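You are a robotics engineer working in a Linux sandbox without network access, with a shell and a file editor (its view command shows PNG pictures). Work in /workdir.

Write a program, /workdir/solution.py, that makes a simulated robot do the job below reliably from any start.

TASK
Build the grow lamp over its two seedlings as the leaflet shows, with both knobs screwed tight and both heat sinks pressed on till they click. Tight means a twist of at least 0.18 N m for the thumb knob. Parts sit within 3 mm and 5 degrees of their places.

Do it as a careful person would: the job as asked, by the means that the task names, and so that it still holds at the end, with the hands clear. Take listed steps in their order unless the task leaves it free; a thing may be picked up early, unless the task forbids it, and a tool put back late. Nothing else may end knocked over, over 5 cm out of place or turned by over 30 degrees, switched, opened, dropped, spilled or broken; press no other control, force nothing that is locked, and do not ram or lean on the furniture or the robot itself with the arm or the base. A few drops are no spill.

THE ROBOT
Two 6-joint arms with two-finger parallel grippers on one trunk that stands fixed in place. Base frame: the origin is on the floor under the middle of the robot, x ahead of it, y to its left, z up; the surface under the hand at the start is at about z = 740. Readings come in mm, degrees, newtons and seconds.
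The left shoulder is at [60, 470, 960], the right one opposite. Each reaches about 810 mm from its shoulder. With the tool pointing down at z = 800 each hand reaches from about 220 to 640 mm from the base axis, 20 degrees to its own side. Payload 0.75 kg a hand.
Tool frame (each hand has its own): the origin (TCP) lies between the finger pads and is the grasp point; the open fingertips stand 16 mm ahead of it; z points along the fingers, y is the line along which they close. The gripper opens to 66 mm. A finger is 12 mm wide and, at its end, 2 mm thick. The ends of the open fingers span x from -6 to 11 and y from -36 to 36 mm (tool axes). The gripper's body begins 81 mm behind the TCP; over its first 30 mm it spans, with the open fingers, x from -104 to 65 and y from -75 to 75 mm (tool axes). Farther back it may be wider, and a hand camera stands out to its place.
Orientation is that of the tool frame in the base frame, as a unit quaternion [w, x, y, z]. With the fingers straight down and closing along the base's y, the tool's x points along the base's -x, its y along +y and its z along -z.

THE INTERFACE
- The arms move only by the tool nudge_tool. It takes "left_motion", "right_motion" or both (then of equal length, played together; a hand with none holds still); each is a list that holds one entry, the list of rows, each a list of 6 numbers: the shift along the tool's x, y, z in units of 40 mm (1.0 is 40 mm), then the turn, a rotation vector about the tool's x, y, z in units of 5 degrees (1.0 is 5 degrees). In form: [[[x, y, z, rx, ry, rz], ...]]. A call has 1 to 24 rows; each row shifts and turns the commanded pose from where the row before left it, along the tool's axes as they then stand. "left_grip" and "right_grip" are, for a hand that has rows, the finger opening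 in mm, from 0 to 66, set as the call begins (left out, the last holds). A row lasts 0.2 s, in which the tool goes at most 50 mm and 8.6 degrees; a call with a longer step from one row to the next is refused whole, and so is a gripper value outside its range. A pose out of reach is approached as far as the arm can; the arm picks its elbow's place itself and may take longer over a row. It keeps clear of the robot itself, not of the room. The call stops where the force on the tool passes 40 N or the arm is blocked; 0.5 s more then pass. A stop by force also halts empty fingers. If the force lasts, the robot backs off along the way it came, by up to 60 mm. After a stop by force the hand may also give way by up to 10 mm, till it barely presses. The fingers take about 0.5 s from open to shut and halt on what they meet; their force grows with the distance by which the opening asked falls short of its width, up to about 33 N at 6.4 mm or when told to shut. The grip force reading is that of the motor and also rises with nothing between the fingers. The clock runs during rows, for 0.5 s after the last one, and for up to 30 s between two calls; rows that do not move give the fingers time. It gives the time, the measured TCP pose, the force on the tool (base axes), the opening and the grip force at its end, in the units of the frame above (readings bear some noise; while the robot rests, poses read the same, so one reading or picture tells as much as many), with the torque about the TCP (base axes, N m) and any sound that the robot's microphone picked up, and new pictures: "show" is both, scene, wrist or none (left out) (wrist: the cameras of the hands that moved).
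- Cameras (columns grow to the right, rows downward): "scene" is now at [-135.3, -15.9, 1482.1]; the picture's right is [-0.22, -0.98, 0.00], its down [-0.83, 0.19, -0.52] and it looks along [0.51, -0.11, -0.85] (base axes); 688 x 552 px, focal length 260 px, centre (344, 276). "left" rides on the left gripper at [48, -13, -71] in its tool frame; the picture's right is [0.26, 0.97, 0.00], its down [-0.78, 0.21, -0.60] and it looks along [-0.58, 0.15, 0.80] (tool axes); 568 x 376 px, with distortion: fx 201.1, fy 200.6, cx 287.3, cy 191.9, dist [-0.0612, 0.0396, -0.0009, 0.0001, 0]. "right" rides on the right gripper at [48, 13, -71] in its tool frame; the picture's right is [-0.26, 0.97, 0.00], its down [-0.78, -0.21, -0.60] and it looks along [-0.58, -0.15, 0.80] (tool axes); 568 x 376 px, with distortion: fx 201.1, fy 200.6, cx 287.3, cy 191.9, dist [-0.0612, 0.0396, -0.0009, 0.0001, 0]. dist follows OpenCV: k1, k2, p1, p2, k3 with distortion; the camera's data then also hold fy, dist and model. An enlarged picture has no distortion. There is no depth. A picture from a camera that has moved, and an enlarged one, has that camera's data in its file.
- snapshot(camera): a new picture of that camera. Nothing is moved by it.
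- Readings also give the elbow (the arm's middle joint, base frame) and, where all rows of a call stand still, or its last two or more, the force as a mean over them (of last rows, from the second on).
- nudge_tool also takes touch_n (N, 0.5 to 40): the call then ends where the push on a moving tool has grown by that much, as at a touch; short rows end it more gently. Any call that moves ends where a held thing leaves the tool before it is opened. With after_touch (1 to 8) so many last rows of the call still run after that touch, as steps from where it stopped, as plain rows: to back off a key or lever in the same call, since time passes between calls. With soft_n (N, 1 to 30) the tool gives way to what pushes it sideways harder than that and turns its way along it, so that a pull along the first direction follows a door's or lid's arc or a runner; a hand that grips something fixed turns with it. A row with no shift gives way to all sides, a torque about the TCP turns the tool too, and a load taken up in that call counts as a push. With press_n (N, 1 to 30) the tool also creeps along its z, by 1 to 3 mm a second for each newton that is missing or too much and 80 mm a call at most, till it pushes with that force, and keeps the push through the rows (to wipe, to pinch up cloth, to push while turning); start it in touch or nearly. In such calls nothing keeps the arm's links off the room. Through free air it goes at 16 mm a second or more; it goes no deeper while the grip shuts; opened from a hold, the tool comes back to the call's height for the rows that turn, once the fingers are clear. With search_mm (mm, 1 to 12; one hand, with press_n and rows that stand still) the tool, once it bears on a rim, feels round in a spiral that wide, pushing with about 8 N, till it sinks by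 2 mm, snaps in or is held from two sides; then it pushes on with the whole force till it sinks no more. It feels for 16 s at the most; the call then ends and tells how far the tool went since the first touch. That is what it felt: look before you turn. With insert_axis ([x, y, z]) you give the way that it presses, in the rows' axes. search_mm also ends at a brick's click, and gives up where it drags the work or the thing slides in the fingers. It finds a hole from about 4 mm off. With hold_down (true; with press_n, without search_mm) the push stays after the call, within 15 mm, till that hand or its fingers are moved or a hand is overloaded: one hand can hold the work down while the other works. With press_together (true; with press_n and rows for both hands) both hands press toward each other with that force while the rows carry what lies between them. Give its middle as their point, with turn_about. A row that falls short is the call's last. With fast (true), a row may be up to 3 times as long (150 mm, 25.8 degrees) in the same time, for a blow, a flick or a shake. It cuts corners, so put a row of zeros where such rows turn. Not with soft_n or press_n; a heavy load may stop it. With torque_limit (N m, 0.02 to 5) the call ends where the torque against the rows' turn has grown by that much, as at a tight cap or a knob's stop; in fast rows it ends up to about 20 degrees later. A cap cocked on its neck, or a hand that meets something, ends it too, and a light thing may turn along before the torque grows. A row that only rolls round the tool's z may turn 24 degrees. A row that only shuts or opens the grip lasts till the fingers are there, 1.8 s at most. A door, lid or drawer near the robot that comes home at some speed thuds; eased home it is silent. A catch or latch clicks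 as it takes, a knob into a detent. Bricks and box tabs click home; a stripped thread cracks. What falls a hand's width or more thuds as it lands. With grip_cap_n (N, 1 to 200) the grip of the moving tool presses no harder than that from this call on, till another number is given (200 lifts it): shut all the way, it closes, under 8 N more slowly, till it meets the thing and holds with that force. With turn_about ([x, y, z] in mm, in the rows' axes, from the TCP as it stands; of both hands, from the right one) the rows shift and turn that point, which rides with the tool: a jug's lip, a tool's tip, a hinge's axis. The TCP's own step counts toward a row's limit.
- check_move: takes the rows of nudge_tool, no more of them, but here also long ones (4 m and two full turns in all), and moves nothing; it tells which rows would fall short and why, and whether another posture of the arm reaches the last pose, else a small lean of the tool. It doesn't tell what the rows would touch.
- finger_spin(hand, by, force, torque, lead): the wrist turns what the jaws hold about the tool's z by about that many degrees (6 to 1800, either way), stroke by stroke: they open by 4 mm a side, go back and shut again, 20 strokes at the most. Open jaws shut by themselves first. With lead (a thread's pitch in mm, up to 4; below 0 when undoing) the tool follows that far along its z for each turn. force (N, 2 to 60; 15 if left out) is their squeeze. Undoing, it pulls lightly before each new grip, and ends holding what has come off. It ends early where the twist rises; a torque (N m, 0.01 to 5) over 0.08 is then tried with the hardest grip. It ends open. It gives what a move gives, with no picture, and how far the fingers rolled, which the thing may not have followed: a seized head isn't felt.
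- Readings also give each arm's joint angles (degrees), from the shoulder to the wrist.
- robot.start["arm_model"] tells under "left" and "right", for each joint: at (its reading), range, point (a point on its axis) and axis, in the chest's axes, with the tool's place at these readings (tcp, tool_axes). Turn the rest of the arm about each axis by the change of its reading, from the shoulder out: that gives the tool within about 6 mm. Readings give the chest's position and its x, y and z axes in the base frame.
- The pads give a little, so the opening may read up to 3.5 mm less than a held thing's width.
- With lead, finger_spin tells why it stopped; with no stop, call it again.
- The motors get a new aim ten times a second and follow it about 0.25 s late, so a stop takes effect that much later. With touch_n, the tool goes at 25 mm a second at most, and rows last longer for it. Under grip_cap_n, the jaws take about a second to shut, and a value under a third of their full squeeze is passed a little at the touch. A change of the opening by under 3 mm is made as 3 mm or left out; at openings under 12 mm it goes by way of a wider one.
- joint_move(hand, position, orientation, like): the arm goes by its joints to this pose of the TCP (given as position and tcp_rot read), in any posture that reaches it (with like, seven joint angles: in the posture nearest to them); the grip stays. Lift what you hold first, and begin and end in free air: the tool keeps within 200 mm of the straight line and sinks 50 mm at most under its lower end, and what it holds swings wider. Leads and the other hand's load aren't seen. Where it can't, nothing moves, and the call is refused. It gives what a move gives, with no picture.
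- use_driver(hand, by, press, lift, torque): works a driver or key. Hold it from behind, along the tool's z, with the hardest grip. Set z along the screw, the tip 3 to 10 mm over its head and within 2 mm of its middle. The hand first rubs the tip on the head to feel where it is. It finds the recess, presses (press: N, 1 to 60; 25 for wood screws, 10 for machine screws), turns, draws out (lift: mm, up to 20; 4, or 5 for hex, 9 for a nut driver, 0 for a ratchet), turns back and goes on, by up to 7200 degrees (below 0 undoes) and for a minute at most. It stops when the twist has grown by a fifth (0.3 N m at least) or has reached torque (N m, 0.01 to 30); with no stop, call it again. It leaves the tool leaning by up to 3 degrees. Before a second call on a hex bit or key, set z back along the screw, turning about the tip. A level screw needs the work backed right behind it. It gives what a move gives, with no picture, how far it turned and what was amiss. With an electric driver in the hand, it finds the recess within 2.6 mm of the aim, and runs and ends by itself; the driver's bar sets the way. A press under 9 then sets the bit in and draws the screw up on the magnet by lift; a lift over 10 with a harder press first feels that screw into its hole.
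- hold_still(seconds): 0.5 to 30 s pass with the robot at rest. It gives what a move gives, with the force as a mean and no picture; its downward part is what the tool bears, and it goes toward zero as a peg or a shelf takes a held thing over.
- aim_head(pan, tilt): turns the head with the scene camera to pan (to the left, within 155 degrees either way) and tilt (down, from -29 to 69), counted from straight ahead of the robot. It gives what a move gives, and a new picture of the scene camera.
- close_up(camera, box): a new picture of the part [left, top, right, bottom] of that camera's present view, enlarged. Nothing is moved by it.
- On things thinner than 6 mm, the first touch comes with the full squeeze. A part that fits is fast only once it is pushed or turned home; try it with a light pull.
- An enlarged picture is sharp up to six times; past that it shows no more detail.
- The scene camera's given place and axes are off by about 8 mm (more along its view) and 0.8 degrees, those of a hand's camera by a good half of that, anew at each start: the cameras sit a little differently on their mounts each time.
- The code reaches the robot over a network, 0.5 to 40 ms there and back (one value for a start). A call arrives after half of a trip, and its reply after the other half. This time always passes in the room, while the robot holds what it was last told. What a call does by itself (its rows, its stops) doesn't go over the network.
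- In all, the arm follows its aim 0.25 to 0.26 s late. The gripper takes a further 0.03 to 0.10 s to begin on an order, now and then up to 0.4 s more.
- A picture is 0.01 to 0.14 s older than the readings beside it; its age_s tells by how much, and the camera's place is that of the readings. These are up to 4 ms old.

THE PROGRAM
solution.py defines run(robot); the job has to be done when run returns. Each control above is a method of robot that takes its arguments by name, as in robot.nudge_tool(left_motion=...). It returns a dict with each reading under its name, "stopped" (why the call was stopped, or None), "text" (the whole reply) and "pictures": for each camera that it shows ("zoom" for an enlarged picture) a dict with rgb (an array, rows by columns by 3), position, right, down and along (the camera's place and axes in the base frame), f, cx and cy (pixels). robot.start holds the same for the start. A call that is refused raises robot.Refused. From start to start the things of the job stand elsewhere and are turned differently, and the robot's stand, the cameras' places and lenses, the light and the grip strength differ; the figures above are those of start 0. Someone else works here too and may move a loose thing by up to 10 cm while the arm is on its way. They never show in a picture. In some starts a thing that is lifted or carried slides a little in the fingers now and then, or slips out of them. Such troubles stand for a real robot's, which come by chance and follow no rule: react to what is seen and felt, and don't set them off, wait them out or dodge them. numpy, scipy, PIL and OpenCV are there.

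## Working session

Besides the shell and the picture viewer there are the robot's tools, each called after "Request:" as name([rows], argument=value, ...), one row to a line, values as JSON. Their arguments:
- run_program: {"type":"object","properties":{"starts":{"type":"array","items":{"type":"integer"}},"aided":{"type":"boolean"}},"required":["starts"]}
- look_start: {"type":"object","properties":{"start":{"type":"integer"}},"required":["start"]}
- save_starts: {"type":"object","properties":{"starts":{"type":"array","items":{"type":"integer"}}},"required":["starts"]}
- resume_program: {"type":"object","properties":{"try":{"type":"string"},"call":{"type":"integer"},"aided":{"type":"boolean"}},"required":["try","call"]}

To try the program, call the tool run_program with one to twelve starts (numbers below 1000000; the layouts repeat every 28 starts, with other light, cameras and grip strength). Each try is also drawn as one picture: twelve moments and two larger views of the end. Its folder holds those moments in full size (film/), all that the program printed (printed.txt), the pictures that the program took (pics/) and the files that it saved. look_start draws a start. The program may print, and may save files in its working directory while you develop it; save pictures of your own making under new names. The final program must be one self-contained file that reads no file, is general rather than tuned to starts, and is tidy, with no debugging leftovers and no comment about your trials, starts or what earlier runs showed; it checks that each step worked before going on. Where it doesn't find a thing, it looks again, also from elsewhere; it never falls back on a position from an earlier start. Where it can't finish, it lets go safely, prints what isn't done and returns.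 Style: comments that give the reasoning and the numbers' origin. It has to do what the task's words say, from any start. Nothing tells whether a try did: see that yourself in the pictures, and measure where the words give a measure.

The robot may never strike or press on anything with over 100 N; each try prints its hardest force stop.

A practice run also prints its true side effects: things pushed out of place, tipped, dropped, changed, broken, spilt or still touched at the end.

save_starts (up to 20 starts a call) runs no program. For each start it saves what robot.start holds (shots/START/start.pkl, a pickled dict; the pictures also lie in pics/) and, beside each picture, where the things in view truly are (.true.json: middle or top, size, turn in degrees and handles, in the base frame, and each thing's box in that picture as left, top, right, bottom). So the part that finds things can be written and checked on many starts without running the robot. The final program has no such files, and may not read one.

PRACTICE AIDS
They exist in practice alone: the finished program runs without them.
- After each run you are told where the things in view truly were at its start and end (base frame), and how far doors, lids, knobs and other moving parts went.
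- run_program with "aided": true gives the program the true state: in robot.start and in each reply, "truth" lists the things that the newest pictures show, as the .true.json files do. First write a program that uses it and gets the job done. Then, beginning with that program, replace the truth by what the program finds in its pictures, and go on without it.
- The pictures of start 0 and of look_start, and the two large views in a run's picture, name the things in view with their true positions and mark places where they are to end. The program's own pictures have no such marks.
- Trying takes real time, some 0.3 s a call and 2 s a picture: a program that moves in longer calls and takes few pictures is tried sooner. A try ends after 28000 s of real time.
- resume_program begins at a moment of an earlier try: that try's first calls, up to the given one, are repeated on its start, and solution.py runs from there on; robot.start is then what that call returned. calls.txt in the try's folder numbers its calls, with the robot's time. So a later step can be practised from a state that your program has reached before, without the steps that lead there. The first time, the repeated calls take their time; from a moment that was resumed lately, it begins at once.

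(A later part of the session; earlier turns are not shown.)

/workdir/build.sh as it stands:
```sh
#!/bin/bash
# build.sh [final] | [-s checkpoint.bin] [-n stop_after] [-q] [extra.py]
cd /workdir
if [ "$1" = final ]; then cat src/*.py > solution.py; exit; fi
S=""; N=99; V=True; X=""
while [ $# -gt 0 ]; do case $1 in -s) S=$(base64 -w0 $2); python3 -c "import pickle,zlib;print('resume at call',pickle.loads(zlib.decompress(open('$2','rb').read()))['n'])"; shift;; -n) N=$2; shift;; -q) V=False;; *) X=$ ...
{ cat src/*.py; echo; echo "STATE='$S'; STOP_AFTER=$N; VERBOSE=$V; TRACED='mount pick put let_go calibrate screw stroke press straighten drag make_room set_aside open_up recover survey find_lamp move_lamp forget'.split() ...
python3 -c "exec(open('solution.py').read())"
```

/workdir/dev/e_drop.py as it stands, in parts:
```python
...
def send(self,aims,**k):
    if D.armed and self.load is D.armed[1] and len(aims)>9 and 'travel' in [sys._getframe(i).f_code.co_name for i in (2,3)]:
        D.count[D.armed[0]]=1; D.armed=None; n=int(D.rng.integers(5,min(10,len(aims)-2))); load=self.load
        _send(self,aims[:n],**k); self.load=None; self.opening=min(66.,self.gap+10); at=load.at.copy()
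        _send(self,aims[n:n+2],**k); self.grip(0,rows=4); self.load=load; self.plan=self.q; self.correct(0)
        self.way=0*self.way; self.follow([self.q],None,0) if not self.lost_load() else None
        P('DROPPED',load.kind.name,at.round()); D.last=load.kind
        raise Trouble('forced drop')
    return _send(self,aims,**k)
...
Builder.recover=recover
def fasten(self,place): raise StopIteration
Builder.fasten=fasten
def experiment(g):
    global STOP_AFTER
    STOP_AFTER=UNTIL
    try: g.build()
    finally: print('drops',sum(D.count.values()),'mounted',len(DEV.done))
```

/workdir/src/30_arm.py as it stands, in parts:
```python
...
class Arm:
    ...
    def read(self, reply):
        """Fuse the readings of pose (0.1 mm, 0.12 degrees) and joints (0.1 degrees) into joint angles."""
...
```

Request:
run_program(starts=[78,79,80,81,82,83,84,85], aided=true)

```text
start 78: the program ran to its end; ended at 1140 s after 687 calls; force stops 0; side effects: none; picture: runs/037_start78/film.png
truly, at the start (base frame, mm): lamp base middle [445.0, 92.0, 759.0], turned -92.0 degrees; pot saucer middle [304.0, 100.0, 757.0], turned -85.0 degrees; lamp bar middle [604.0, 91.0, 747.0], turned -90.0 degrees; square post middle [520.0, 376.0, 832.0], turned -125.0 degrees; seedling pot middle [394.0, 374.0, 780.0], turned 68.0 degrees; lamp shade middle [580.0, -238.0, 762.0], turned -90.0 degrees; light module middle [425.0, -94.0, 749.0], turned 93.0 degrees; square post middle [574.0, 338.0, 832.0], turned -125.0 degrees; seedling pot middle [305.0, 292.0, 780.0], turned -54.0 degrees; lamp shade middle [617.0, -163.0, 762.0], turned 80.0 degrees; light module middle [488.0, -162.0, 749.0], turned 19.0 degrees; thumb knob middle [363.0, -128.0, 753.0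], turned -135.0 degrees; heat sink middle [283.0, -49.0, 755.0], turned -81.0 degrees; thumb knob middle [526.0, -110.0, 753.0], turned 3.0 degrees; heat sink middle [288.0, -170.0, 755.0], turned -84.0 degrees; filter cartridge middle [325.0, -302.0, 756.0], turned 90.0 degrees
truly, at the end (base frame, mm): lamp base middle [445.0, 92.0, 759.0], turned -92.0 degrees; pot saucer middle [445.0, 93.0, 771.0], turned -92.0 degrees; lamp bar middle [445.0, 92.0, 901.0], turned -92.0 degrees; square post middle [441.0, -26.0, 836.0], turned 176.0 degrees; seedling pot middle [444.0, 41.0, 798.0], turned 67.0 degrees; lamp shade middle [580.0, -238.0, 762.0], turned -90.0 degrees; light module middle [300.0, 21.0, 749.0], turned 107.0 degrees; square post middle [449.0, 210.0, 836.0], turned -92.0 degrees; seedling pot middle [447.0, 145.0, 798.0], turned -54.0 degrees; lamp shade middle [617.0, -163.0, 762.0], turned 80.0 degrees; light module middle [488.0, -162.0, 749.0], turned 19.0 degrees; thumb knob middle [449.0, 210.0, 921.0], turned -70.0 degrees; heat sink middle [283.0, -49.0, 755.0], turned -81.0 degrees; thumb knob middle [441.0, -26.0, 921.0], turned -30.0 degrees; heat sink middle [288.0, -170.0, 755.0], turned -84.0 degrees; green tape gun middle [449.0, 514.0, 769.0], turned 2.0 degrees
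drops 0 mounted 6

start 79: the program ran to its end; ended at 1042 s after 610 calls; force stops 0; side effects: none; picture: runs/037_start79/film.png
truly, at the start (base frame, mm): lamp base middle [445.0, 41.0, 759.0], turned -84.0 degrees; pot saucer middle [325.0, 60.0, 757.0], turned -90.0 degrees; lamp bar middle [603.0, 47.0, 747.0], turned -91.0 degrees; square post middle [548.0, 263.0, 832.0], turned -61.0 degrees; seedling pot middle [347.0, 312.0, 780.0], turned -143.0 degrees; lamp shade middle [530.0, -159.0, 762.0], turned 116.0 degrees; light module middle [338.0, 240.0, 749.0], turned 36.0 degrees; square post middle [605.0, 295.0, 832.0], turned -61.0 degrees; seedling pot middle [459.0, 343.0, 780.0], turned -21.0 degrees; lamp shade middle [626.0, -251.0, 762.0], turned -14.0 degrees; light module middle [257.0, -34.0, 749.0], turned 74.0 degrees; thumb knob middle [501.0, -234.0, 753.0], turned -90.0 degrees; heat sink middle [299.0, -101.0, 755.0], turned 125.0 degrees; thumb knob middle [419.0, -140.0, 753.0], turned -97.0 degrees; heat sink middle [391.0, -228.0, 755.0], turned -21.0 degrees; filter cartridge middle [325.0, -352.0, 756.0], turned 90.0 degrees
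truly, at the end (base frame, mm): lamp base middle [445.0, 41.0, 759.0], turned -84.0 degrees; pot saucer middle [446.0, 40.0, 771.0], turned -84.0 degrees; lamp bar middle [445.0, 41.0, 901.0], turned -84.0 degrees; square post middle [433.0, 158.0, 836.0], turned 6.0 degrees; seedling pot middle [442.0, 92.0, 798.0], turned -151.0 degrees; lamp shade middle [530.0, -159.0, 762.0], turned 116.0 degrees; light module middle [338.0, 240.0, 749.0], turned 36.0 degrees; square post middle [458.0, -77.0, 836.0], turned -85.0 degrees; seedling pot middle [452.0, -12.0, 798.0], turned -89.0 degrees; lamp shade middle [626.0, -251.0, 762.0], turned -14.0 degrees; light module middle [257.0, -34.0, 749.0], turned 74.0 degrees; thumb knob middle [458.0, -77.0, 921.0], turned -94.0 degrees; heat sink middle [299.0, -101.0, 755.0], turned 125.0 degrees; thumb knob middle [433.0, 158.0, 921.0], turned -71.0 degrees; heat sink middle [391.0, -228.0, 755.0], turned -21.0 degrees; brown carton right bottom flap middle [335.0, 630.0, 744.0], turned to -0.0 degrees (shut 90.0, open 0.0)
truly, parts that move: brown carton right bottom flap turns from 90 (shut) to 0 (open) degrees: -0 at the start, -0 to -0 on the way, -0 at the end
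drops 0 mounted 6

start 80: the program ran to its end; ended at 1084 s after 634 calls; force stops 0; side effects: none; picture: runs/037_start80/film.png
truly, at the start (base frame, mm): lamp base middle [418.0, 112.0, 759.0], turned -90.0 degrees; pot saucer middle [297.0, 102.0, 757.0], turned -96.0 degrees; lamp bar middle [536.0, 90.0, 747.0], turned -83.0 degrees; square post middle [510.0, 299.0, 832.0], turned -92.0 degrees; seedling pot middle [290.0, 324.0, 780.0], turned -124.0 degrees; lamp shade middle [580.0, -106.0, 762.0], turned -52.0 degrees; light module middle [401.0, 290.0, 749.0], turned -172.0 degrees; square post middle [576.0, 297.0, 832.0], turned -92.0 degrees; seedling pot middle [393.0, 363.0, 780.0], turned 33.0 degrees; lamp shade middle [452.0, -222.0, 762.0], turned 17.0 degrees; light module middle [342.0, -174.0, 749.0], turned 50.0 degrees; thumb knob middle [645.0, -177.0, 753.0], turned 159.0 degrees; heat sink middle [314.0, -85.0, 755.0], turned -51.0 degrees; thumb knob middle [467.0, -97.0, 753.0], turned 148.0 degrees; heat sink middle [318.0, -248.0, 755.0], turned 89.0 degrees; post holder middle [543.0, 298.0, 754.0], turned -92.0 degrees
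truly, at the end (base frame, mm): lamp base middle [418.0, 112.0, 759.0], turned -90.0 degrees; pot saucer middle [419.0, 111.0, 771.0], turned -90.0 degrees; lamp bar middle [418.0, 112.0, 901.0], turned -90.0 degrees; square post middle [418.0, -7.0, 836.0], turned 179.0 degrees; seedling pot middle [420.0, 163.0, 798.0], turned -125.0 degrees; lamp shade middle [580.0, -106.0, 762.0], turned -52.0 degrees; light module middle [294.0, -1.0, 749.0], turned 172.0 degrees; square post middle [419.0, 230.0, 836.0], turned -91.0 degrees; seedling pot middle [419.0, 58.0, 798.0], turned -28.0 degrees; lamp shade middle [452.0, -222.0, 762.0], turned 17.0 degrees; light module middle [342.0, -174.0, 749.0], turned 50.0 degrees; thumb knob middle [418.0, -7.0, 921.0], turned -165.0 degrees; heat sink middle [314.0, -85.0, 755.0], turned -51.0 degrees; thumb knob middle [419.0, 230.0, 921.0], turned -49.0 degrees; heat sink middle [318.0, -248.0, 755.0], turned 89.0 degrees; green tape gun middle [449.0, 514.0, 769.0], turned 2.0 degrees
drops 0 mounted 6

start 81: the program ran to its end; ended at 1110 s after 638 calls; force stops 0; side effects: none; picture: runs/037_start81/film.png
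truly, at the start (base frame, mm): lamp base middle [438.0, -152.0, 759.0], turned -90.0 degrees; pot saucer middle [325.0, -90.0, 757.0], turned -90.0 degrees; lamp bar middle [545.0, -69.0, 747.0], turned -92.0 degrees; square post middle [502.0, 118.0, 832.0], turned -95.0 degrees; seedling pot middle [502.0, 191.0, 780.0], turned 73.0 degrees; lamp shade middle [583.0, -305.0, 762.0], turned 86.0 degrees; light module middle [264.0, 66.0, 749.0], turned -175.0 degrees; square post middle [568.0, 112.0, 832.0], turned -95.0 degrees; seedling pot middle [343.0, 73.0, 780.0], turned -48.0 degrees; lamp shade middle [623.0, -420.0, 762.0], turned -122.0 degrees; light module middle [409.0, -324.0, 749.0], turned 37.0 degrees; thumb knob middle [468.0, -337.0, 753.0], turned -30.0 degrees; heat sink middle [503.0, -412.0, 755.0], turned 98.0 degrees; thumb knob middle [322.0, -397.0, 753.0], turned 49.0 degrees; heat sink middle [294.0, -262.0, 755.0], turned 176.0 degrees; filter cartridge middle [325.0, -502.0, 756.0], turned 90.0 degrees
truly, at the end (base frame, mm): lamp base middle [439.0, -152.0, 759.0], turned -90.0 degrees; pot saucer middle [439.0, -151.0, 771.0], turned -90.0 degrees; lamp bar middle [438.0, -152.0, 901.0], turned -90.0 degrees; square post middle [439.0, -34.0, 836.0], turned 178.0 degrees; seedling pot middle [440.0, -204.0, 798.0], turned -28.0 degrees; lamp shade middle [583.0, -305.0, 762.0], turned 86.0 degrees; light module middle [264.0, 66.0, 749.0], turned -175.0 degrees; square post middle [438.0, -270.0, 836.0], turned 178.0 degrees; seedling pot middle [440.0, -100.0, 798.0], turned -64.0 degrees; lamp shade middle [623.0, -420.0, 762.0], turned -122.0 degrees; light module middle [299.0, -1.0, 749.0], turned 67.0 degrees;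 thumb knob middle [439.0, -34.0, 921.0], turned 0.0 degrees; heat sink middle [503.0, -412.0, 755.0], turned 98.0 degrees; thumb knob middle [438.0, -270.0, 921.0], turned 42.0 degrees; heat sink middle [294.0, -262.0, 755.0], turned 176.0 degrees; brown carton back bottom flap middle [331.0, 515.0, 750.0], turned to 0.0 degrees (shut 90.0, open 0.0)
truly, parts that move: brown carton back bottom flap turns from 90 (shut) to 0 (open) degrees: 0 at the start, 0 to 0 on the way, 0 at the end
drops 0 mounted 6

start 82: the program ran to its end; ended at 1109 s after 642 calls; force stops 0; side effects: none; picture: runs/037_start82/film.png
truly, at the start (base frame, mm): lamp base middle [435.0, 108.0, 759.0], turned -87.0 degrees; pot saucer middle [313.0, 110.0, 757.0], turned -91.0 degrees; lamp bar middle [541.0, 76.0, 747.0], turned -89.0 degrees; square post middle [521.0, 310.0, 832.0], turned -69.0 degrees; seedling pot middle [318.0, 379.0, 780.0], turned -116.0 degrees; lamp shade middle [403.0, -79.0, 762.0], turned 6.0 degrees; light module middle [267.0, 255.0, 749.0], turned 145.0 degrees; square post middle [583.0, 334.0, 832.0], turned -69.0 degrees; seedling pot middle [434.0, 340.0, 780.0], turned 122.0 degrees; lamp shade middle [284.0, -150.0, 762.0], turned 13.0 degrees; light module middle [414.0, -242.0, 749.0], turned -121.0 degrees; thumb knob middle [631.0, -133.0, 753.0], turned 66.0 degrees; heat sink middle [532.0, -133.0, 755.0], turned 128.0 degrees; thumb knob middle [441.0, -192.0, 753.0], turned 173.0 degrees; heat sink middle [328.0, -41.0, 755.0], turned 175.0 degrees; filter cartridge middle [325.0, -302.0, 756.0], turned 90.0 degrees
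truly, at the end (base frame, mm): lamp base middle [435.0, 108.0, 759.0], turned -87.0 degrees; pot saucer middle [436.0, 109.0, 771.0], turned -87.0 degrees; lamp bar middle [436.0, 107.0, 901.0], turned -87.0 degrees; square post middle [442.0, -10.0, 836.0], turned -179.0 degrees; seedling pot middle [434.0, 161.0, 798.0], turned -143.0 degrees; lamp shade middle [362.0, -178.0, 762.0], turned 7.0 degrees; light module middle [267.0, 255.0, 749.0], turned 145.0 degrees; square post middle [429.0, 225.0, 836.0], turned -88.0 degrees; seedling pot middle [440.0, 57.0, 798.0], turned -130.0 degrees; lamp shade middle [284.0, -150.0, 762.0], turned 13.0 degrees; light module middle [414.0, -242.0, 749.0], turned -121.0 degrees; thumb knob middle [442.0, -10.0, 921.0], turned 72.0 degrees; heat sink middle [532.0, -133.0, 755.0], turned 128.0 degrees; thumb knob middle [429.0, 225.0, 921.0], turned 118.0 degrees; heat sink middle [328.0, -41.0, 755.0], turned 175.0 degrees; green tape gun middle [448.0, 514.0, 769.0], turned 2.0 degrees
Mishap: the bar slipped out of the fingers
drops 0 mounted 6

start 83: the program ran to its end; ended at 1314 s after 769 calls; force stops 0; side effects: none; picture: runs/037_start83/film.png
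truly, at the start (base frame, mm): lamp base middle [555.0, -54.0, 759.0], turned -91.0 degrees; pot saucer middle [407.0, -51.0, 757.0], turned -87.0 degrees; lamp bar middle [682.0, -117.0, 747.0], turned -80.0 degrees; square post middle [621.0, 203.0, 832.0], turned -99.0 degrees; seedling pot middle [428.0, 153.0, 780.0], turned -32.0 degrees; lamp shade middle [737.0, -307.0, 762.0], turned 140.0 degrees; light module middle [455.0, 242.0, 749.0], turned 37.0 degrees; square post middle [686.0, 192.0, 832.0], turned -99.0 degrees; seedling pot middle [524.0, 147.0, 780.0], turned 170.0 degrees; lamp shade middle [620.0, -307.0, 762.0], turned -170.0 degrees; light module middle [526.0, -277.0, 749.0], turned 179.0 degrees; thumb knob middle [501.0, -222.0, 753.0], turned -177.0 degrees; heat sink middle [441.0, -204.0, 755.0], turned 101.0 degrees; thumb knob middle [478.0, -363.0, 753.0], turned -85.0 degrees; heat sink middle [413.0, -307.0, 755.0], turned -141.0 degrees; filter cartridge middle [425.0, -452.0, 756.0], turned 90.0 degrees
truly, at the end (base frame, mm): lamp base middle [555.0, -54.0, 759.0], turned -92.0 degrees; pot saucer middle [556.0, -54.0, 771.0], turned -92.0 degrees; lamp bar middle [556.0, -54.0, 901.0], turned -92.0 degrees; square post middle [559.0, 64.0, 836.0], turned -92.0 degrees; seedling pot middle [557.0, -2.0, 798.0], turned 25.0 degrees; lamp shade middle [737.0, -307.0, 762.0], turned 140.0 degrees; light module middle [455.0, 242.0, 749.0], turned 37.0 degrees; square post middle [552.0, -172.0, 836.0], turned 177.0 degrees; seedling pot middle [555.0, -107.0, 798.0], turned 125.0 degrees; lamp shade middle [382.0, -119.0, 762.0], turned -141.0 degrees; light module middle [526.0, -277.0, 749.0], turned 179.0 degrees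; thumb knob middle [559.0, 64.0, 921.0], turned -66.0 degrees; heat sink middle [441.0, -204.0, 755.0], turned 101.0 degrees; thumb knob middle [552.0, -172.0, 921.0], turned -66.0 degrees; heat sink middle [413.0, -307.0, 755.0], turned -141.0 degrees; brown carton back bottom flap middle [431.0, 565.0, 750.0], turned to 0.0 degrees (shut 90.0, open 0.0)
truly, parts that move: brown carton right bottom flap turns from 90 (shut) to 0 (open) degrees: -0 at the start, -0 to -0 on the way, -0 at the end; brown carton back bottom flap turns from 90 (shut) to 0 (open) degrees: 0 at the start, 0 to 0 on the way, 0 at the end
drops 0 mounted 6

start 84: the program ran to its end; ended at 961 s after 543 calls; force stops 0; side effects: none; picture: runs/037_start84/film.png
truly, at the start (base frame, mm): lamp base middle [445.0, -40.0, 759.0], turned -90.0 degrees; pot saucer middle [315.0, -71.0, 757.0], turned -102.0 degrees; lamp bar middle [556.0, -50.0, 747.0], turned -91.0 degrees; square post middle [537.0, 171.0, 832.0], turned -104.0 degrees; seedling pot middle [309.0, 104.0, 780.0], turned 62.0 degrees; lamp shade middle [663.0, -270.0, 762.0], turned -71.0 degrees; light module middle [365.0, 189.0, 749.0], turned 5.0 degrees; square post middle [601.0, 154.0, 832.0], turned -104.0 degrees; seedling pot middle [457.0, 178.0, 780.0], turned -167.0 degrees; lamp shade middle [366.0, -366.0, 762.0], turned 135.0 degrees; light module middle [293.0, -300.0, 749.0], turned 141.0 degrees; thumb knob middle [497.0, -312.0, 753.0], turned 81.0 degrees; heat sink middle [475.0, -232.0, 755.0], turned -110.0 degrees; thumb knob middle [558.0, -252.0, 753.0], turned 113.0 degrees; heat sink middle [340.0, -228.0, 755.0], turned 150.0 degrees; filter cartridge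 middle [325.0, -452.0, 756.0], turned 90.0 degrees
truly, at the end (base frame, mm): lamp base middle [445.0, -40.0, 759.0], turned -90.0 degrees; pot saucer middle [444.0, -40.0, 771.0], turned -90.0 degrees; lamp bar middle [445.0, -40.0, 901.0], turned -90.0 degrees; square post middle [445.0, 78.0, 836.0], turned 179.0 degrees; seedling pot middle [445.0, 12.0, 798.0], turned 62.0 degrees; light module middle [365.0, 189.0, 749.0], turned 5.0 degrees; square post middle [445.0, -158.0, 836.0], turned 178.0 degrees; seedling pot middle [445.0, -91.0, 798.0], turned -103.0 degrees; lamp shade middle [366.0, -366.0, 762.0], turned 135.0 degrees; light module middle [293.0, -300.0, 749.0], turned 141.0 degrees; thumb knob middle [445.0, -158.0, 921.0], turned 99.0 degrees; heat sink middle [475.0, -232.0, 755.0], turned -110.0 degrees; thumb knob middle [445.0, 78.0, 921.0], turned 156.0 degrees; heat sink middle [340.0, -228.0, 755.0], turned 150.0 degrees; brown carton right bottom flap middle [335.0, 530.0, 744.0], turned to -0.0 degrees (shut 90.0, open 0.0); brown carton back bottom flap middle [331.0, 565.0, 750.0], turned to 0.0 degrees (shut 90.0, open 0.0)
truly, parts that move: brown carton right bottom flap turns from 90 (shut) to 0 (open) degrees: -0 at the start, -0 to -0 on the way, -0 at the end; brown carton back bottom flap turns from 90 (shut) to 0 (open) degrees: 0 at the start, 0 to 0 on the way, 0 at the end
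drops 0 mounted 6

start 85: the program ran to its end; ended at 1083 s after 627 calls; force stops 0; side effects: none; picture: runs/037_start85/film.png
truly, at the start (base frame, mm): lamp base middle [452.0, 70.0, 759.0], turned -89.0 degrees; pot saucer middle [332.0, 22.0, 757.0], turned -94.0 degrees; lamp bar middle [560.0, 71.0, 747.0], turned -93.0 degrees; square post middle [506.0, 252.0, 832.0], turned -86.0 degrees; seedling pot middle [579.0, 323.0, 780.0], turned 5.0 degrees; lamp shade middle [612.0, -265.0, 762.0], turned -177.0 degrees; light module middle [338.0, 357.0, 749.0], turned 132.0 degrees; square post middle [571.0, 256.0, 832.0], turned -86.0 degrees; seedling pot middle [313.0, 215.0, 780.0], turned 146.0 degrees; lamp shade middle [363.0, -255.0, 762.0], turned 131.0 degrees; light module middle [360.0, -156.0, 749.0], turned 130.0 degrees; thumb knob middle [578.0, -130.0, 753.0], turned 29.0 degrees; heat sink middle [463.0, -161.0, 755.0], turned 65.0 degrees; thumb knob middle [647.0, -193.0, 753.0], turned -163.0 degrees; heat sink middle [289.0, -121.0, 755.0], turned 81.0 degrees; post holder middle [539.0, 254.0, 754.0], turned -86.0 degrees
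truly, at the end (base frame, mm): lamp base middle [452.0, 70.0, 759.0], turned -89.0 degrees; pot saucer middle [453.0, 69.0, 771.0], turned -89.0 degrees; lamp bar middle [453.0, 69.0, 901.0], turned -89.0 degrees; square post middle [455.0, -48.0, 836.0], turned -90.0 degrees; seedling pot middle [455.0, 17.0, 798.0], turned 21.0 degrees; lamp shade middle [612.0, -265.0, 762.0], turned -177.0 degrees; light module middle [338.0, 357.0, 749.0], turned 132.0 degrees; square post middle [450.0, 187.0, 836.0], turned -89.0 degrees; seedling pot middle [452.0, 121.0, 798.0], turned 147.0 degrees; lamp shade middle [363.0, -255.0, 762.0], turned 131.0 degrees; light module middle [360.0, -156.0, 749.0], turned 130.0 degrees; thumb knob middle [450.0, 187.0, 921.0], turned 80.0 degrees; heat sink middle [463.0, -161.0, 755.0], turned 65.0 degrees; thumb knob middle [455.0, -48.0, 921.0], turned -161.0 degrees; heat sink middle [289.0, -121.0, 755.0], turned 81.0 degrees; brown carton right bottom flap middle [335.0, 630.0, 744.0], turned to -0.0 degrees (shut 90.0, open 0.0)
truly, parts that move: brown carton right bottom flap turns from 90 (shut) to 0 (open) degrees: -0 at the start, -0 to -0 on the way, -0 at the end
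drops 0 mounted 6
```

```bash
cd /workdir && python3 - <<'E'
p='dev/e_drop.py'; s=open(p).read()
s=s.replace("sys._getframe(2).f_code.co_name=='travel'","'travel' in [sys._getframe(i).f_code.co_name for i in (2,3)]")
s=s.replace("def experiment(g):","def fasten(self,place): raise StopIteration\nBuilder.fasten=fasten\ndef experiment(g):")
open(p,'w').write(s)
E
./build.sh -q dev/e_drop.py
```

```text
(no output)
```

Request:
run_program(starts=[78,79,80,81], aided=true)

```text
start 78: the program ran to its end; ended at 447 s after 200 calls; force stops 0; side effects: none; picture: runs/038_start78/film.png
truly, at the start (base frame, mm): lamp base middle [445.0, 92.0, 759.0], turned -92.0 degrees; pot saucer middle [304.0, 100.0, 757.0], turned -85.0 degrees; lamp bar middle [604.0, 91.0, 747.0], turned -90.0 degrees; square post middle [520.0, 376.0, 832.0], turned -125.0 degrees; seedling pot middle [394.0, 374.0, 780.0], turned 68.0 degrees; lamp shade middle [580.0, -238.0, 762.0], turned -90.0 degrees; light module middle [425.0, -94.0, 749.0], turned 93.0 degrees; square post middle [574.0, 338.0, 832.0], turned -125.0 degrees; seedling pot middle [305.0, 292.0, 780.0], turned -54.0 degrees; lamp shade middle [617.0, -163.0, 762.0], turned 80.0 degrees; light module middle [488.0, -162.0, 749.0], turned 19.0 degrees; thumb knob middle [363.0, -128.0, 753.0], turned -135.0 degrees; heat sink middle [283.0, -49.0, 755.0], turned -81.0 degrees; thumb knob middle [526.0, -110.0, 753.0], turned 3.0 degrees; heat sink middle [288.0, -170.0, 755.0], turned -84.0 degrees; filter cartridge middle [325.0, -302.0, 756.0], turned 90.0 degrees
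truly, at the end (base frame, mm): lamp base middle [445.0, 92.0, 759.0], turned -92.0 degrees; pot saucer middle [432.0, 86.0, 778.0], turned -92.0 degrees; lamp bar middle [604.0, 91.0, 747.0], turned -90.0 degrees; square post middle [520.0, 376.0, 832.0], turned -125.0 degrees; seedling pot middle [394.0, 374.0, 780.0], turned 68.0 degrees; lamp shade middle [580.0, -238.0, 762.0], turned -90.0 degrees; light module middle [425.0, -94.0, 749.0], turned 93.0 degrees; square post middle [574.0, 338.0, 832.0], turned -125.0 degrees; seedling pot middle [305.0, 292.0, 780.0], turned -54.0 degrees; lamp shade middle [617.0, -163.0, 762.0], turned 80.0 degrees; light module middle [488.0, -162.0, 749.0], turned 19.0 degrees; thumb knob middle [363.0, -128.0, 753.0], turned -135.0 degrees; heat sink middle [283.0, -49.0, 755.0], turned -81.0 degrees; thumb knob middle [526.0, -110.0, 753.0], turned 3.0 degrees; heat sink middle [288.0, -170.0, 755.0], turned -84.0 degrees; post holder middle [547.0, 357.0, 754.0], turned -125.0 degrees
Mishap: forced drop
Mishap: no loose saucer is to be seen
Mishap: no loose saucer is to be seen
Mishap: no loose saucer is to be seen
drops 1 mounted 0
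FAILED Trouble('no loose saucer is to be seen')

start 79: the program ran to its end; ended at 210 s after 131 calls; force stops 0; side effects: none; picture: runs/038_start79/film.png
truly, at the start (base frame, mm): lamp base middle [445.0, 41.0, 759.0], turned -84.0 degrees; pot saucer middle [325.0, 60.0, 757.0], turned -90.0 degrees; lamp bar middle [603.0, 47.0, 747.0], turned -91.0 degrees; square post middle [548.0, 263.0, 832.0], turned -61.0 degrees; seedling pot middle [347.0, 312.0, 780.0], turned -143.0 degrees; lamp shade middle [530.0, -159.0, 762.0], turned 116.0 degrees; light module middle [338.0, 240.0, 749.0], turned 36.0 degrees; square post middle [605.0, 295.0, 832.0], turned -61.0 degrees; seedling pot middle [459.0, 343.0, 780.0], turned -21.0 degrees; lamp shade middle [626.0, -251.0, 762.0], turned -14.0 degrees; light module middle [257.0, -34.0, 749.0], turned 74.0 degrees; thumb knob middle [501.0, -234.0, 753.0], turned -90.0 degrees; heat sink middle [299.0, -101.0, 755.0], turned 125.0 degrees; thumb knob middle [419.0, -140.0, 753.0], turned -97.0 degrees; heat sink middle [391.0, -228.0, 755.0], turned -21.0 degrees; filter cartridge middle [325.0, -352.0, 756.0], turned 90.0 degrees
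truly, at the end (base frame, mm): lamp base middle [449.0, 43.0, 759.0], turned -85.0 degrees; pot saucer middle [353.0, 46.0, 757.0], turned -82.0 degrees; lamp bar middle [603.0, 47.0, 747.0], turned -91.0 degrees; square post middle [548.0, 263.0, 832.0], turned -61.0 degrees; seedling pot middle [347.0, 312.0, 780.0], turned -143.0 degrees; lamp shade middle [530.0, -159.0, 762.0], turned 116.0 degrees; light module middle [338.0, 240.0, 749.0], turned 36.0 degrees; square post middle [605.0, 295.0, 832.0], turned -61.0 degrees; seedling pot middle [459.0, 343.0, 780.0], turned -21.0 degrees; lamp shade middle [626.0, -251.0, 762.0], turned -14.0 degrees; light module middle [257.0, -34.0, 749.0], turned 74.0 degrees; thumb knob middle [501.0, -234.0, 753.0], turned -90.0 degrees; heat sink middle [299.0, -101.0, 755.0], turned 125.0 degrees; thumb knob middle [419.0, -140.0, 753.0], turned -97.0 degrees; heat sink middle [391.0, -228.0, 755.0], turned -21.0 degrees; float ring middle [315.0, -455.0, 747.0], turned 90.0 degrees
truly, parts that move: brown carton right bottom flap turns from 90 (shut) to 0 (open) degrees: -0 at the start, -0 to -0 on the way, -0 at the end
Mishap: forced drop
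Mishap: the left hand would have to go beyond its reach
Mishap: the saucer does not come down on the table
Mishap: no grip reaches the saucer
drops 0 mounted 0
FAILED Trouble('no grip reaches the saucer')

start 80: the program ran to its end; ended at 613 s after 270 calls; force stops 0; side effects: gl pot0 on the floor; picture: runs/038_start80/film.png
truly, at the start (base frame, mm): lamp base middle [418.0, 112.0, 759.0], turned -90.0 degrees; pot saucer middle [297.0, 102.0, 757.0], turned -96.0 degrees; lamp bar middle [536.0, 90.0, 747.0], turned -83.0 degrees; square post middle [510.0, 299.0, 832.0], turned -92.0 degrees; seedling pot middle [290.0, 324.0, 780.0], turned -124.0 degrees; lamp shade middle [580.0, -106.0, 762.0], turned -52.0 degrees; light module middle [401.0, 290.0, 749.0], turned -172.0 degrees; square post middle [576.0, 297.0, 832.0], turned -92.0 degrees; seedling pot middle [393.0, 363.0, 780.0], turned 33.0 degrees; lamp shade middle [452.0, -222.0, 762.0], turned 17.0 degrees; light module middle [342.0, -174.0, 749.0], turned 50.0 degrees; thumb knob middle [645.0, -177.0, 753.0], turned 159.0 degrees; heat sink middle [314.0, -85.0, 755.0], turned -51.0 degrees; thumb knob middle [467.0, -97.0, 753.0], turned 148.0 degrees; heat sink middle [318.0, -248.0, 755.0], turned 89.0 degrees; post holder middle [543.0, 298.0, 754.0], turned -92.0 degrees
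truly, at the end (base frame, mm): lamp base middle [418.0, 112.0, 759.0], turned -90.0 degrees; pot saucer middle [419.0, 112.0, 771.0], turned -90.0 degrees; lamp bar middle [536.0, 90.0, 747.0], turned -83.0 degrees; square post middle [510.0, 299.0, 832.0], turned -92.0 degrees; lamp shade middle [580.0, -106.0, 762.0], turned -52.0 degrees; light module middle [401.0, 290.0, 749.0], turned -172.0 degrees; square post middle [576.0, 297.0, 832.0], turned -92.0 degrees; seedling pot middle [419.0, 165.0, 798.0], turned -44.0 degrees; lamp shade middle [452.0, -222.0, 762.0], turned 17.0 degrees; light module middle [342.0, -174.0, 749.0], turned 50.0 degrees; thumb knob middle [645.0, -177.0, 753.0], turned 159.0 degrees; heat sink middle [314.0, -85.0, 755.0], turned -51.0 degrees; thumb knob middle [467.0, -97.0, 753.0], turned 148.0 degrees; heat sink middle [318.0, -248.0, 755.0], turned 89.0 degrees; float ring middle [315.0, -405.0, 747.0], turned 90.0 degrees; float keeper middle [315.0, -355.0, 747.0], turned 90.0 degrees
truly, parts that move: brown carton right bottom flap turns from 90 (shut) to 0 (open) degrees: -0 at the start, -0 to -0 on the way, -0 at the end
Mishap: forced drop
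Mishap: the pot slipped out of the fingers
Mishap: the pot slipped out of the fingers
Mishap: no grip reaches the pot
Mishap: no grip reaches the pot
Mishap: no grip reaches the pot
Mishap: no loose pot is to be seen
drops 0 mounted 2
FAILED Trouble('no loose pot is to be seen')

start 81: the program ran to its end; ended at 464 s after 204 calls; force stops 0; side effects: none; picture: runs/038_start81/film.png
truly, at the start (base frame, mm): lamp base middle [438.0, -152.0, 759.0], turned -90.0 degrees; pot saucer middle [325.0, -90.0, 757.0], turned -90.0 degrees; lamp bar middle [545.0, -69.0, 747.0], turned -92.0 degrees; square post middle [502.0, 118.0, 832.0], turned -95.0 degrees; seedling pot middle [502.0, 191.0, 780.0], turned 73.0 degrees; lamp shade middle [583.0, -305.0, 762.0], turned 86.0 degrees; light module middle [264.0, 66.0, 749.0], turned -175.0 degrees; square post middle [568.0, 112.0, 832.0], turned -95.0 degrees; seedling pot middle [343.0, 73.0, 780.0], turned -48.0 degrees; lamp shade middle [623.0, -420.0, 762.0], turned -122.0 degrees; light module middle [409.0, -324.0, 749.0], turned 37.0 degrees; thumb knob middle [468.0, -337.0, 753.0], turned -30.0 degrees; heat sink middle [503.0, -412.0, 755.0], turned 98.0 degrees; thumb knob middle [322.0, -397.0, 753.0], turned 49.0 degrees; heat sink middle [294.0, -262.0, 755.0], turned 176.0 degrees; filter cartridge middle [325.0, -502.0, 756.0], turned 90.0 degrees
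truly, at the end (base frame, mm): lamp base middle [438.0, -152.0, 759.0], turned -90.0 degrees; pot saucer middle [488.0, -101.0, 777.0], turned -92.0 degrees; lamp bar middle [546.0, -69.0, 747.0], turned -92.0 degrees; square post middle [502.0, 118.0, 832.0], turned -95.0 degrees; seedling pot middle [502.0, 191.0, 780.0], turned 73.0 degrees; lamp shade middle [583.0, -305.0, 762.0], turned 86.0 degrees; light module middle [264.0, 66.0, 749.0], turned -175.0 degrees; square post middle [568.0, 112.0, 832.0], turned -95.0 degrees; seedling pot middle [343.0, 73.0, 780.0], turned -48.0 degrees; lamp shade middle [623.0, -420.0, 762.0], turned -122.0 degrees; light module middle [409.0, -324.0, 749.0], turned 37.0 degrees; thumb knob middle [468.0, -337.0, 753.0], turned -30.0 degrees; heat sink middle [503.0, -412.0, 755.0], turned 98.0 degrees; thumb knob middle [322.0, -397.0, 753.0], turned 49.0 degrees; heat sink middle [294.0, -262.0, 755.0], turned 176.0 degrees; post holder middle [535.0, 115.0, 754.0], turned -95.0 degrees
truly, parts that move: brown carton back bottom flap turns from 90 (shut) to 0 (open) degrees: 0 at the start, 0 to 0 on the way, 0 at the end
Mishap: forced drop
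Mishap: no loose saucer is to be seen
Mishap: no loose saucer is to be seen
Mishap: no loose saucer is to be seen
drops 1 mounted 0
FAILED Trouble('no loose saucer is to be seen')
```

```bash
cd /workdir && grep -v -E "stock#.*gone \(\) new \(\)" runs/038_start79/out.txt | sed -n '7,60p' | cut -c1-200; echo; echo =====; grep -v -E "stock#.*gone \(\) new \(\)" runs/038_start80/out.txt | awk '/DROPPED/{c=1} c' | head -70 | cut -c1-200
```

```text
  19    39   fit#4 base 0.79 [445.95  38.38 741.71] yaw 96.5 tilt 0.1 d [ 0.2  0.6  0.1  0.   0.1 -0.3]
  21    43   fit#5 base 0.81 [444.51  38.67 739.84] yaw 96.7 tilt 0.3 d [-0.4  0.2 -0.2  0.3 -0.2  0. ]
  23    46   fit#6 base 0.81 [445.33  38.45 739.83] yaw 96.1 tilt 0.4 d [-0.5 -0.5 -1.8  0.1  0.4 -0.6]
  23    46   fit#7 base 0.85 [444.29  39.21 739.98] yaw 96.8 tilt 0.3 d [ 0.3  0.4 -0.   0.3 -0.2  0.2]
  23    46   fit#8 base 0.86 [444.82  39.37 739.48] yaw 96.7 tilt 0.4 d [ 0.4  0.5 -0.5 -0.2 -0.3 -0. ]
  23    46   fit#9 base 0.86 [444.85  39.74 738.95] yaw 96.7 tilt 0.1 d [ 1.5 -0.2 -1.1 -0.   0.  -0. ]
  23    46   fit#10 base 0.92 [444.78  38.74 740.11] yaw 96.7 tilt 0.2 d [ 0.2  0.   0.1  0.1 -0.2  0. ]
  23    46   fit#11 base 0.79 [444.77  39.24 740.53] yaw 96.6 tilt 0.2 d [ 0.2  0.7  0.5  0.2  0.1 -0. ]
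  23    46   fit#12 base 0.81 [444.5   38.9  739.89] yaw 96.8 tilt 0.2 d [-0.1  0.3 -0.1  0.2 -0.2  0.1]
  23    46   fit#13 base 0.81 [445.21  38.75 739.71] yaw 96.2 tilt 0.3 d [-0.3 -0.4 -0.3  0.1  0.3 -0.5]
  23    46   fit#14 base 0.85 [444.27  39.22 739.99] yaw 96.8 tilt 0.3 d [ 0.3  0.4 -0.   0.3 -0.2  0.2]
  23    46   fit#15 base 0.86 [444.81  39.39 739.48] yaw 96.7 tilt 0.4 d [ 0.4  0.5 -0.5 -0.2 -0.3 -0. ]
  23    46   fit#16 base 0.86 [444.84  39.75 738.95] yaw 96.7 tilt 0.1 d [ 1.5 -0.2 -1.1 -0.   0.  -0. ]
  23    46   fit#17 base 0.92 [444.76  38.75 740.11] yaw 96.7 tilt 0.2 d [ 0.2  0.   0.1  0.1 -0.1  0. ]
  23    46   fit#18 base 0.79 [444.76  39.25 740.53] yaw 96.6 tilt 0.2 d [ 0.2  0.7  0.5  0.2  0.1 -0. ]
  23    46   fit#19 base 0.81 [444.48  38.91 739.89] yaw 96.8 tilt 0.2 d [-0.1  0.3 -0.1  0.2 -0.2  0.1]
  23    46   fit#20 base 0.81 [445.21  38.75 739.71] yaw 96.2 tilt 0.3 d [-0.3 -0.4 -0.3  0.1  0.3 -0.5]
  26    59   fit#21 base 0.84 [448.99  41.6  745.68] yaw 92.9 tilt 2.9 d [-2.4  2.1  3.4 -0.9 -2.7  1.7]
  28    64   fit#22 base 0.89 [449.8   39.17 740.81] yaw 96.6 tilt 0.5 d [ 1.3  0.2  0.8 -0.4 -0.1 -0.2]
  30    67   fit#23 base 0.84 [447.56  37.6  737.89] yaw 96.5 tilt 0.3 d [ 1.9 -0.3  1.1  0.2  0.2  0.1]
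  32    70   fit#24 base 0.93 [446.26  37.49 739.54] yaw 96.5 tilt 0.2 d [ 0.8  0.  -0.5 -0.  -0.2  0. ]
  34    74   fit#25 base 0.97 [446.48  38.47 740.31] yaw 96.4 tilt 0.3 d [ 0.7 -0.2  0.3  0.1 -0.3 -0. ]
  36    78   fit#26 base 0.82 [447.47  37.89 741.12] yaw 96.5 tilt 0.5 d [ 0.1  0.4 -0.5 -0.5 -0.   0. ]
  38    82   fit#27 base 0.83 [446.95  39.67 738.64] yaw 96.7 tilt 0.1 d [-2.   0.1  0.2 -0.1 -0.1  0.1]
  38    82   fit#28 base 0.84 [445.48  37.79 740.24] yaw 96.6 tilt 0.2 d [-0.4  0.3  0.2  0.2 -0.1  0.1]
  38    82   fit#29 base 0.89 [445.88  38.19 739.81] yaw 96.6 tilt 0.2 d [-0.8 -0.1 -0.2  0.2  0.   0. ]
  38    82   fit#30 base 0.80 [445.89  37.74 740.08] yaw 96.5 tilt 0.3 d [ 1.  -0.1  0.1  0.2 -0.2 -0. ]
  38    82   fit#31 base 0.93 [445.83  37.48 739.32] yaw 96.6 tilt 0.2 d [-0.7  0.  -0.7  0.1 -0.2  0. ]
  38    82   fit#32 base 0.97 [445.48  38.26 740.28] yaw 96.5 tilt 0.2 d [ 0.1  0.3  0.3  0.1 -0.2 -0. ]
  38    82   fit#33 base 0.82 [445.66  38.39 740.47] yaw 96.5 tilt 0.3 d [ 0.2  0.1  0.5 -0.3 -0.  -0. ]
  38    82   fit#34 base 0.83 [446.61  39.53 738.73] yaw 96.7 tilt 0.2 d [ 1.2 -1.  -1.3 -0.1 -0.1  0.1]
  38    82   fit#35 base 0.84 [445.51  37.78 740.23] yaw 96.6 tilt 0.2 d [-0.4  0.3  0.2  0.2 -0.1  0.1]
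  38    82   fit#36 base 0.89 [445.89  38.18 739.81] yaw 96.6 tilt 0.2 d [-0.8 -0.1 -0.2  0.2  0.   0. ]
  38    82   fit#37 base 0.79 [445.9   37.73 740.07] yaw 96.5 tilt 0.3 d [ 1.  -0.1  0.1  0.2 -0.2 -0. ]
  38    82   fit#38 base 0.93 [445.85  37.46 739.31] yaw 96.6 tilt 0.2 d [-0.7  0.  -0.7  0.1 -0.2  0. ]
  38    82   fit#39 base 0.97 [445.51  38.25 740.27] yaw 96.5 tilt 0.2 d [ 0.1  0.3  0.3  0.1 -0.2 -0. ]
  38    82   fit#40 base 0.82 [445.69  38.37 740.47] yaw 96.5 tilt 0.3 d [ 0.2  0.1  0.5 -0.3 -0.  -0. ]
  38    82   fit#41 base 0.83 [446.61  39.53 738.73] yaw 96.7 tilt 0.2 d [ 1.2 -1.  -1.3 -0.1 -0.1  0.1]
  46    92 stock#2 gone () new (saucer[326  57 740],bar[604  45 740],post holder[576 276 740],post[604 293 750],post[547 261 750],pot[456 338 740],pot[345 307 740],heat sink[ 393 -231  740],heat sink[
  46    92 base [445.77  38.21 740.     0.     0.    96.55]
  46    92 right [ 0.44  0.34 -0.14 -2.38  0.53 -0.57] [-1.55 -2.31  0.33  0.06  0.4  -0.02]
  46    92 left [-0.29 -0.15  0.33  1.44 -1.07  3.43] [ 3.14  0.73  3.38  0.06 -0.08 -0.08]
  46    92 CHECKPOINT 0 call 46
  46    92 mount saucer place[446  38 754]
  46    92   plan saucer[326  57 740] place[446  38 754] -> (1.78,L,(270,0,0),place[446  38 754],(270,0,0))
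  46    92   pick L saucer[326  57 740] (270,0,0)
  48   105     fit#42 saucer 0.83 [326.83  56.92 740.76] yaw 90.3 tilt 0.5 d [-0.2 -0.8  0.8  0.4 -0.3  0. ]
  53   112   put L place[446  38 754] (270,0,0)
  55   115     !! nudge_tool None ['heard: thud']
  56   117     DROPPED saucer [376.  43. 846.]
  56   117     TROUBLE forced drop
  56   117   recover
  58   120     survey [441.15  39.32 871.48]
  68   134       fit#43 saucer 0.61 [362.71  49.7  740.01] yaw 92.1 tilt 0.0 d [ 2.2 -2.7  0.  -0.   0.   2.1]

=====
  86   160     DROPPED pot [310. 314. 844.]
  86   160     TROUBLE forced drop
  86   160   recover
  88   163     survey [357.19 268.29 902.27]
  98   183       fit#52 pot 0.28 [226.07 184.55 740.  ] yaw -0.0 tilt 0.0 d [-21.4 -15.4  -0.    0.   -0.    0. ]
  98   183       fit#53 pot 0.07 [227.16 523.78 740.  ] yaw 0.0 tilt 0.0 d [-22.8   6.3   0.   -0.   -0.    0. ]
  98   183       fit#54 pot 0.17 [229.57 532.73 740.  ] yaw 0.0 tilt 0.0 d [-20.4 -14.8  -0.   -0.   -0.    0. ]
  98   183       fit#55 pot 0.16 [229.42 482.38 740.  ] yaw -0.0 tilt 0.0 d [-20.6  -5.1   0.   -0.    0.   -0. ]
  98   183       fit#56 pot 0.21 [226.59 462.06 740.  ] yaw 0.0 tilt 0.0 d [-23.4   4.6   0.   -0.   -0.   -0. ]
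  98   183       fit#57 pot 0.24 [226.3  238.73 740.  ] yaw -0.0 tilt 0.0 d [-21.2   8.7  -0.   -0.   -0.   -0. ]
  98   183       fit#58 pot/81 0.44 [240.25 186.91 740.  ] yaw 141.3 tilt 0.0 d [ -7.3 -13.1   0.    0.   -0.  141.3]
  98   183       fit#59 pot/81 0.57 [226.38 498.65 740.  ] yaw -97.7 tilt 0.0 d [-23.6 -16.4  -0.    0.    0.  -97.7]
  98   183       fit#60 pot/81 0.62 [226.87 568.83 740.  ] yaw 96.0 tilt 0.0 d [-23.1  16.3  -0.    0.   -0.   96. ]
  98   183       fit#61 pot/81 0.33 [228.54 471.21 740.  ] yaw -90.3 tilt 0.0 d [-21.5  -3.8   0.    0.    0.  -90.3]
  98   183       fit#62 pot/81 0.22 [242.2  332.04 740.  ] yaw -143.2 tilt 0.0 d [  -5.3   -8.    -0.    -0.    -0.  -143.2]
  98   183       fit#63 pot/81 0.28 [266.88 242.92 740.  ] yaw 175.2 tilt 0.0 d [ 14.4   7.9   0.    0.    0.  175.2]
  98   183       stock#4 gone () new (pot/81[227 569 740]) missing ()
  99   183   LANDED [([393.0, 363.0, 780.0], 0)] thinks (pot[400 361 740],pot/81[227 569 740])
  99   183   plan_righting pot/81[227 569 740] -> (inf)
  99   183   plan pot[400 361 740] place[423 164 757] -> (0.34,L,(15,0,0),place[423 164 757],(240,0,0))
  99   183   pick L pot[400 361 740] (15,0,0)
 101   197     fit#64 pot 0.87 [400.85 361.75 739.88] yaw -0.0 tilt 0.3 d [ 1.   0.9 -0.1  0.2 -0.2 -0. ]
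 107   208     !! nudge_tool stopped in row 5 (left hand): the held thing left the tool; the commanded pose is now the measured one []
 107   208     TROUBLE the pot slipped out of the fingers
 107   208   recover
 110   213     survey [401.67 363.87 818.76]
 118   216       stock#5 gone () new (pot[410 369 740]) missing ()
 118   216   plan_righting pot/81[227 569 740] -> (inf)
 118   216   plan pot[410 369 740] place[423 164 757] -> (0.32,L,(15,0,0),place[423 164 757],(240,0,0))
 118   216   pick L pot[410 369 740] (15,0,0)
 120   228     fit#65 pot 0.82 [410.68 369.48 739.93] yaw -0.0 tilt 0.3 d [ 1.2  0.8 -0.1  0.2 -0.2 -0. ]
 125   237     !! nudge_tool stopped in row 5 (left hand): the held thing left the tool; the commanded pose is now the measured one []
 125   237     TROUBLE the pot slipped out of the fingers
 125   237   recover
 128   241     survey [411.81 373.28 817.15]
 136   245       stock#6 gone () new (pot[404 371 740]) missing ()
 136   245   plan_righting pot/81[227 569 740] -> (inf)
 136   245   plan pot[404 371 740] place[423 164 757] -> (0.32,L,(15,0,0),place[423 164 757],(240,0,0))
 136   245   pick L pot[404 371 740] (15,0,0)
 138   256     fit#66 pot 0.85 [404.91 371.9  739.95] yaw -0.0 tilt 0.3 d [ 1.   0.6 -0.1  0.1 -0.2  0. ]
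 144   266   put L place[423 164 757] (240,0,0)
 146   270     fit#67 pot 0.85 [416.51 107.1  800.2 ] yaw -45.4 tilt 0.1 d [-0.1 -0.4 -0.7 -0.1 -0.  -0. ]
 147   270     fit#68 saucer 0.83 [423.38 110.67 755.45] yaw 89.1 tilt 0.5 d [-1.  -1.7  0.2  0.2 -0.3 -0.4]
 158   284     tap L place[424 163 758] [424.5 162.1 806.3] -> -1.24
 158   284   let_go L pot
 162   288     fit#69 pot 0.84 [424.79 163.48 757.35] yaw -45.5 tilt 0.7 d [-0.5 -0.9  0.9 -0.1  0.5  0. ]
 162   288   sits L pot[425 163 757] place[424 163 758] -> True
 162   288     miss [ 0.8 -0.6 -0.3] tilt 0.7 yaw 0.3 true ([419.0, 165.0, 798.0], -44.0, 0)
 162   288 CHECKPOINT 2 call 162
 162   288 mount pot place[423  59 758]
 162   288   plan_righting pot/81[227 569 740] -> (inf)
 162   288   make_room (pot/81[227 569 740])
 162   288     forget pot/81[227 569 740]
 162   288     TROUBLE no grip reaches the pot
 162   288   recover
 164   294     survey [428.23 162.81 865.97]
 174   314       fit#70 pot 0.28 [225.52  29.97 740.  ] yaw -0.0 tilt 0.0 d [-22.  -12.5   0.    0.   -0.   -0. ]
 174   314       fit#71 pot 0.31 [ 256.73 -106.02  740.  ] yaw -0.0 tilt 0.0 d [  4.2 -18.5  -0.   -0.    0.   -0. ]
 174   314       fit#72 pot 0.22 [225.24   9.17 740.  ] yaw -0.0 tilt 0.0 d [-22.3  -3.3  -0.    0.   -0.    0. ]
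 174   314       fit#73 pot/81 0.19 [254.1   39.46 740.  ] yaw 142.7 tilt 0.0 d [  6.6  -3.    0.    0.   -0.  142.7]
 174   314       fit#74 pot/81 0.21 [274.38 -73.52 740.  ] yaw 173.4 tilt 0.0 d [ 21.9  14.    0.   -0.   -0.  173.4]
 177   326       fit#75 pot 0.19 [225.79 107.42 740.  ] yaw -0.0 tilt 0.0 d [-21.7  19.9   0.    0.   -0.   -0. ]
 177   326       fit#76 pot 0.23 [226.53 146.86 740.  ] yaw 0.0 tilt 0.0 d [-21.   21.9  -0.   -0.   -0.   -0. ]
 177   326       fit#77 pot 0.27 [226.32 182.4  740.  ] yaw 0.0 tilt 0.0 d [-21.2  -0.1   0.   -0.   -0.   -0. ]
 177   326       fit#78 pot 0.18 [227.14 230.3  740.  ] yaw 0.0 tilt 0.0 d [-22.9  -4.7   0.   -0.   -0.   -0. ]
 177   326       fit#79 pot/81 0.15 [225.56  77.45 740.  ] yaw -106.6 tilt 0.0 d [ -21.9  -12.5   -0.    -0.    -0.  -106.6]
 177   326       fit#80 pot/81 0.24 [241.17 254.74 740.  ] yaw -111.1 tilt 0.0 d [  -8.8   19.7   -0.    -0.    -0.  -111.1]
 177   326       fit#81 pot/81 0.21 [225.93 122.99 740.  ] yaw -100.2 tilt 0.0 d [ -21.6   -4.5   -0.     0.     0.  -100.2]
 177   326       fit#82 pot/81 0.42 [225.32 183.93 740.  ] yaw 96.1 tilt 0.0 d [-22.2  13.9  -0.    0.   -0.   96.1]
 180   340       fit#83 pot 0.48 [703.99 189.3  740.  ] yaw -0.0 tilt 0.0 d [-16.  -10.7  -0.   -0.   -0.   -0. ]
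```

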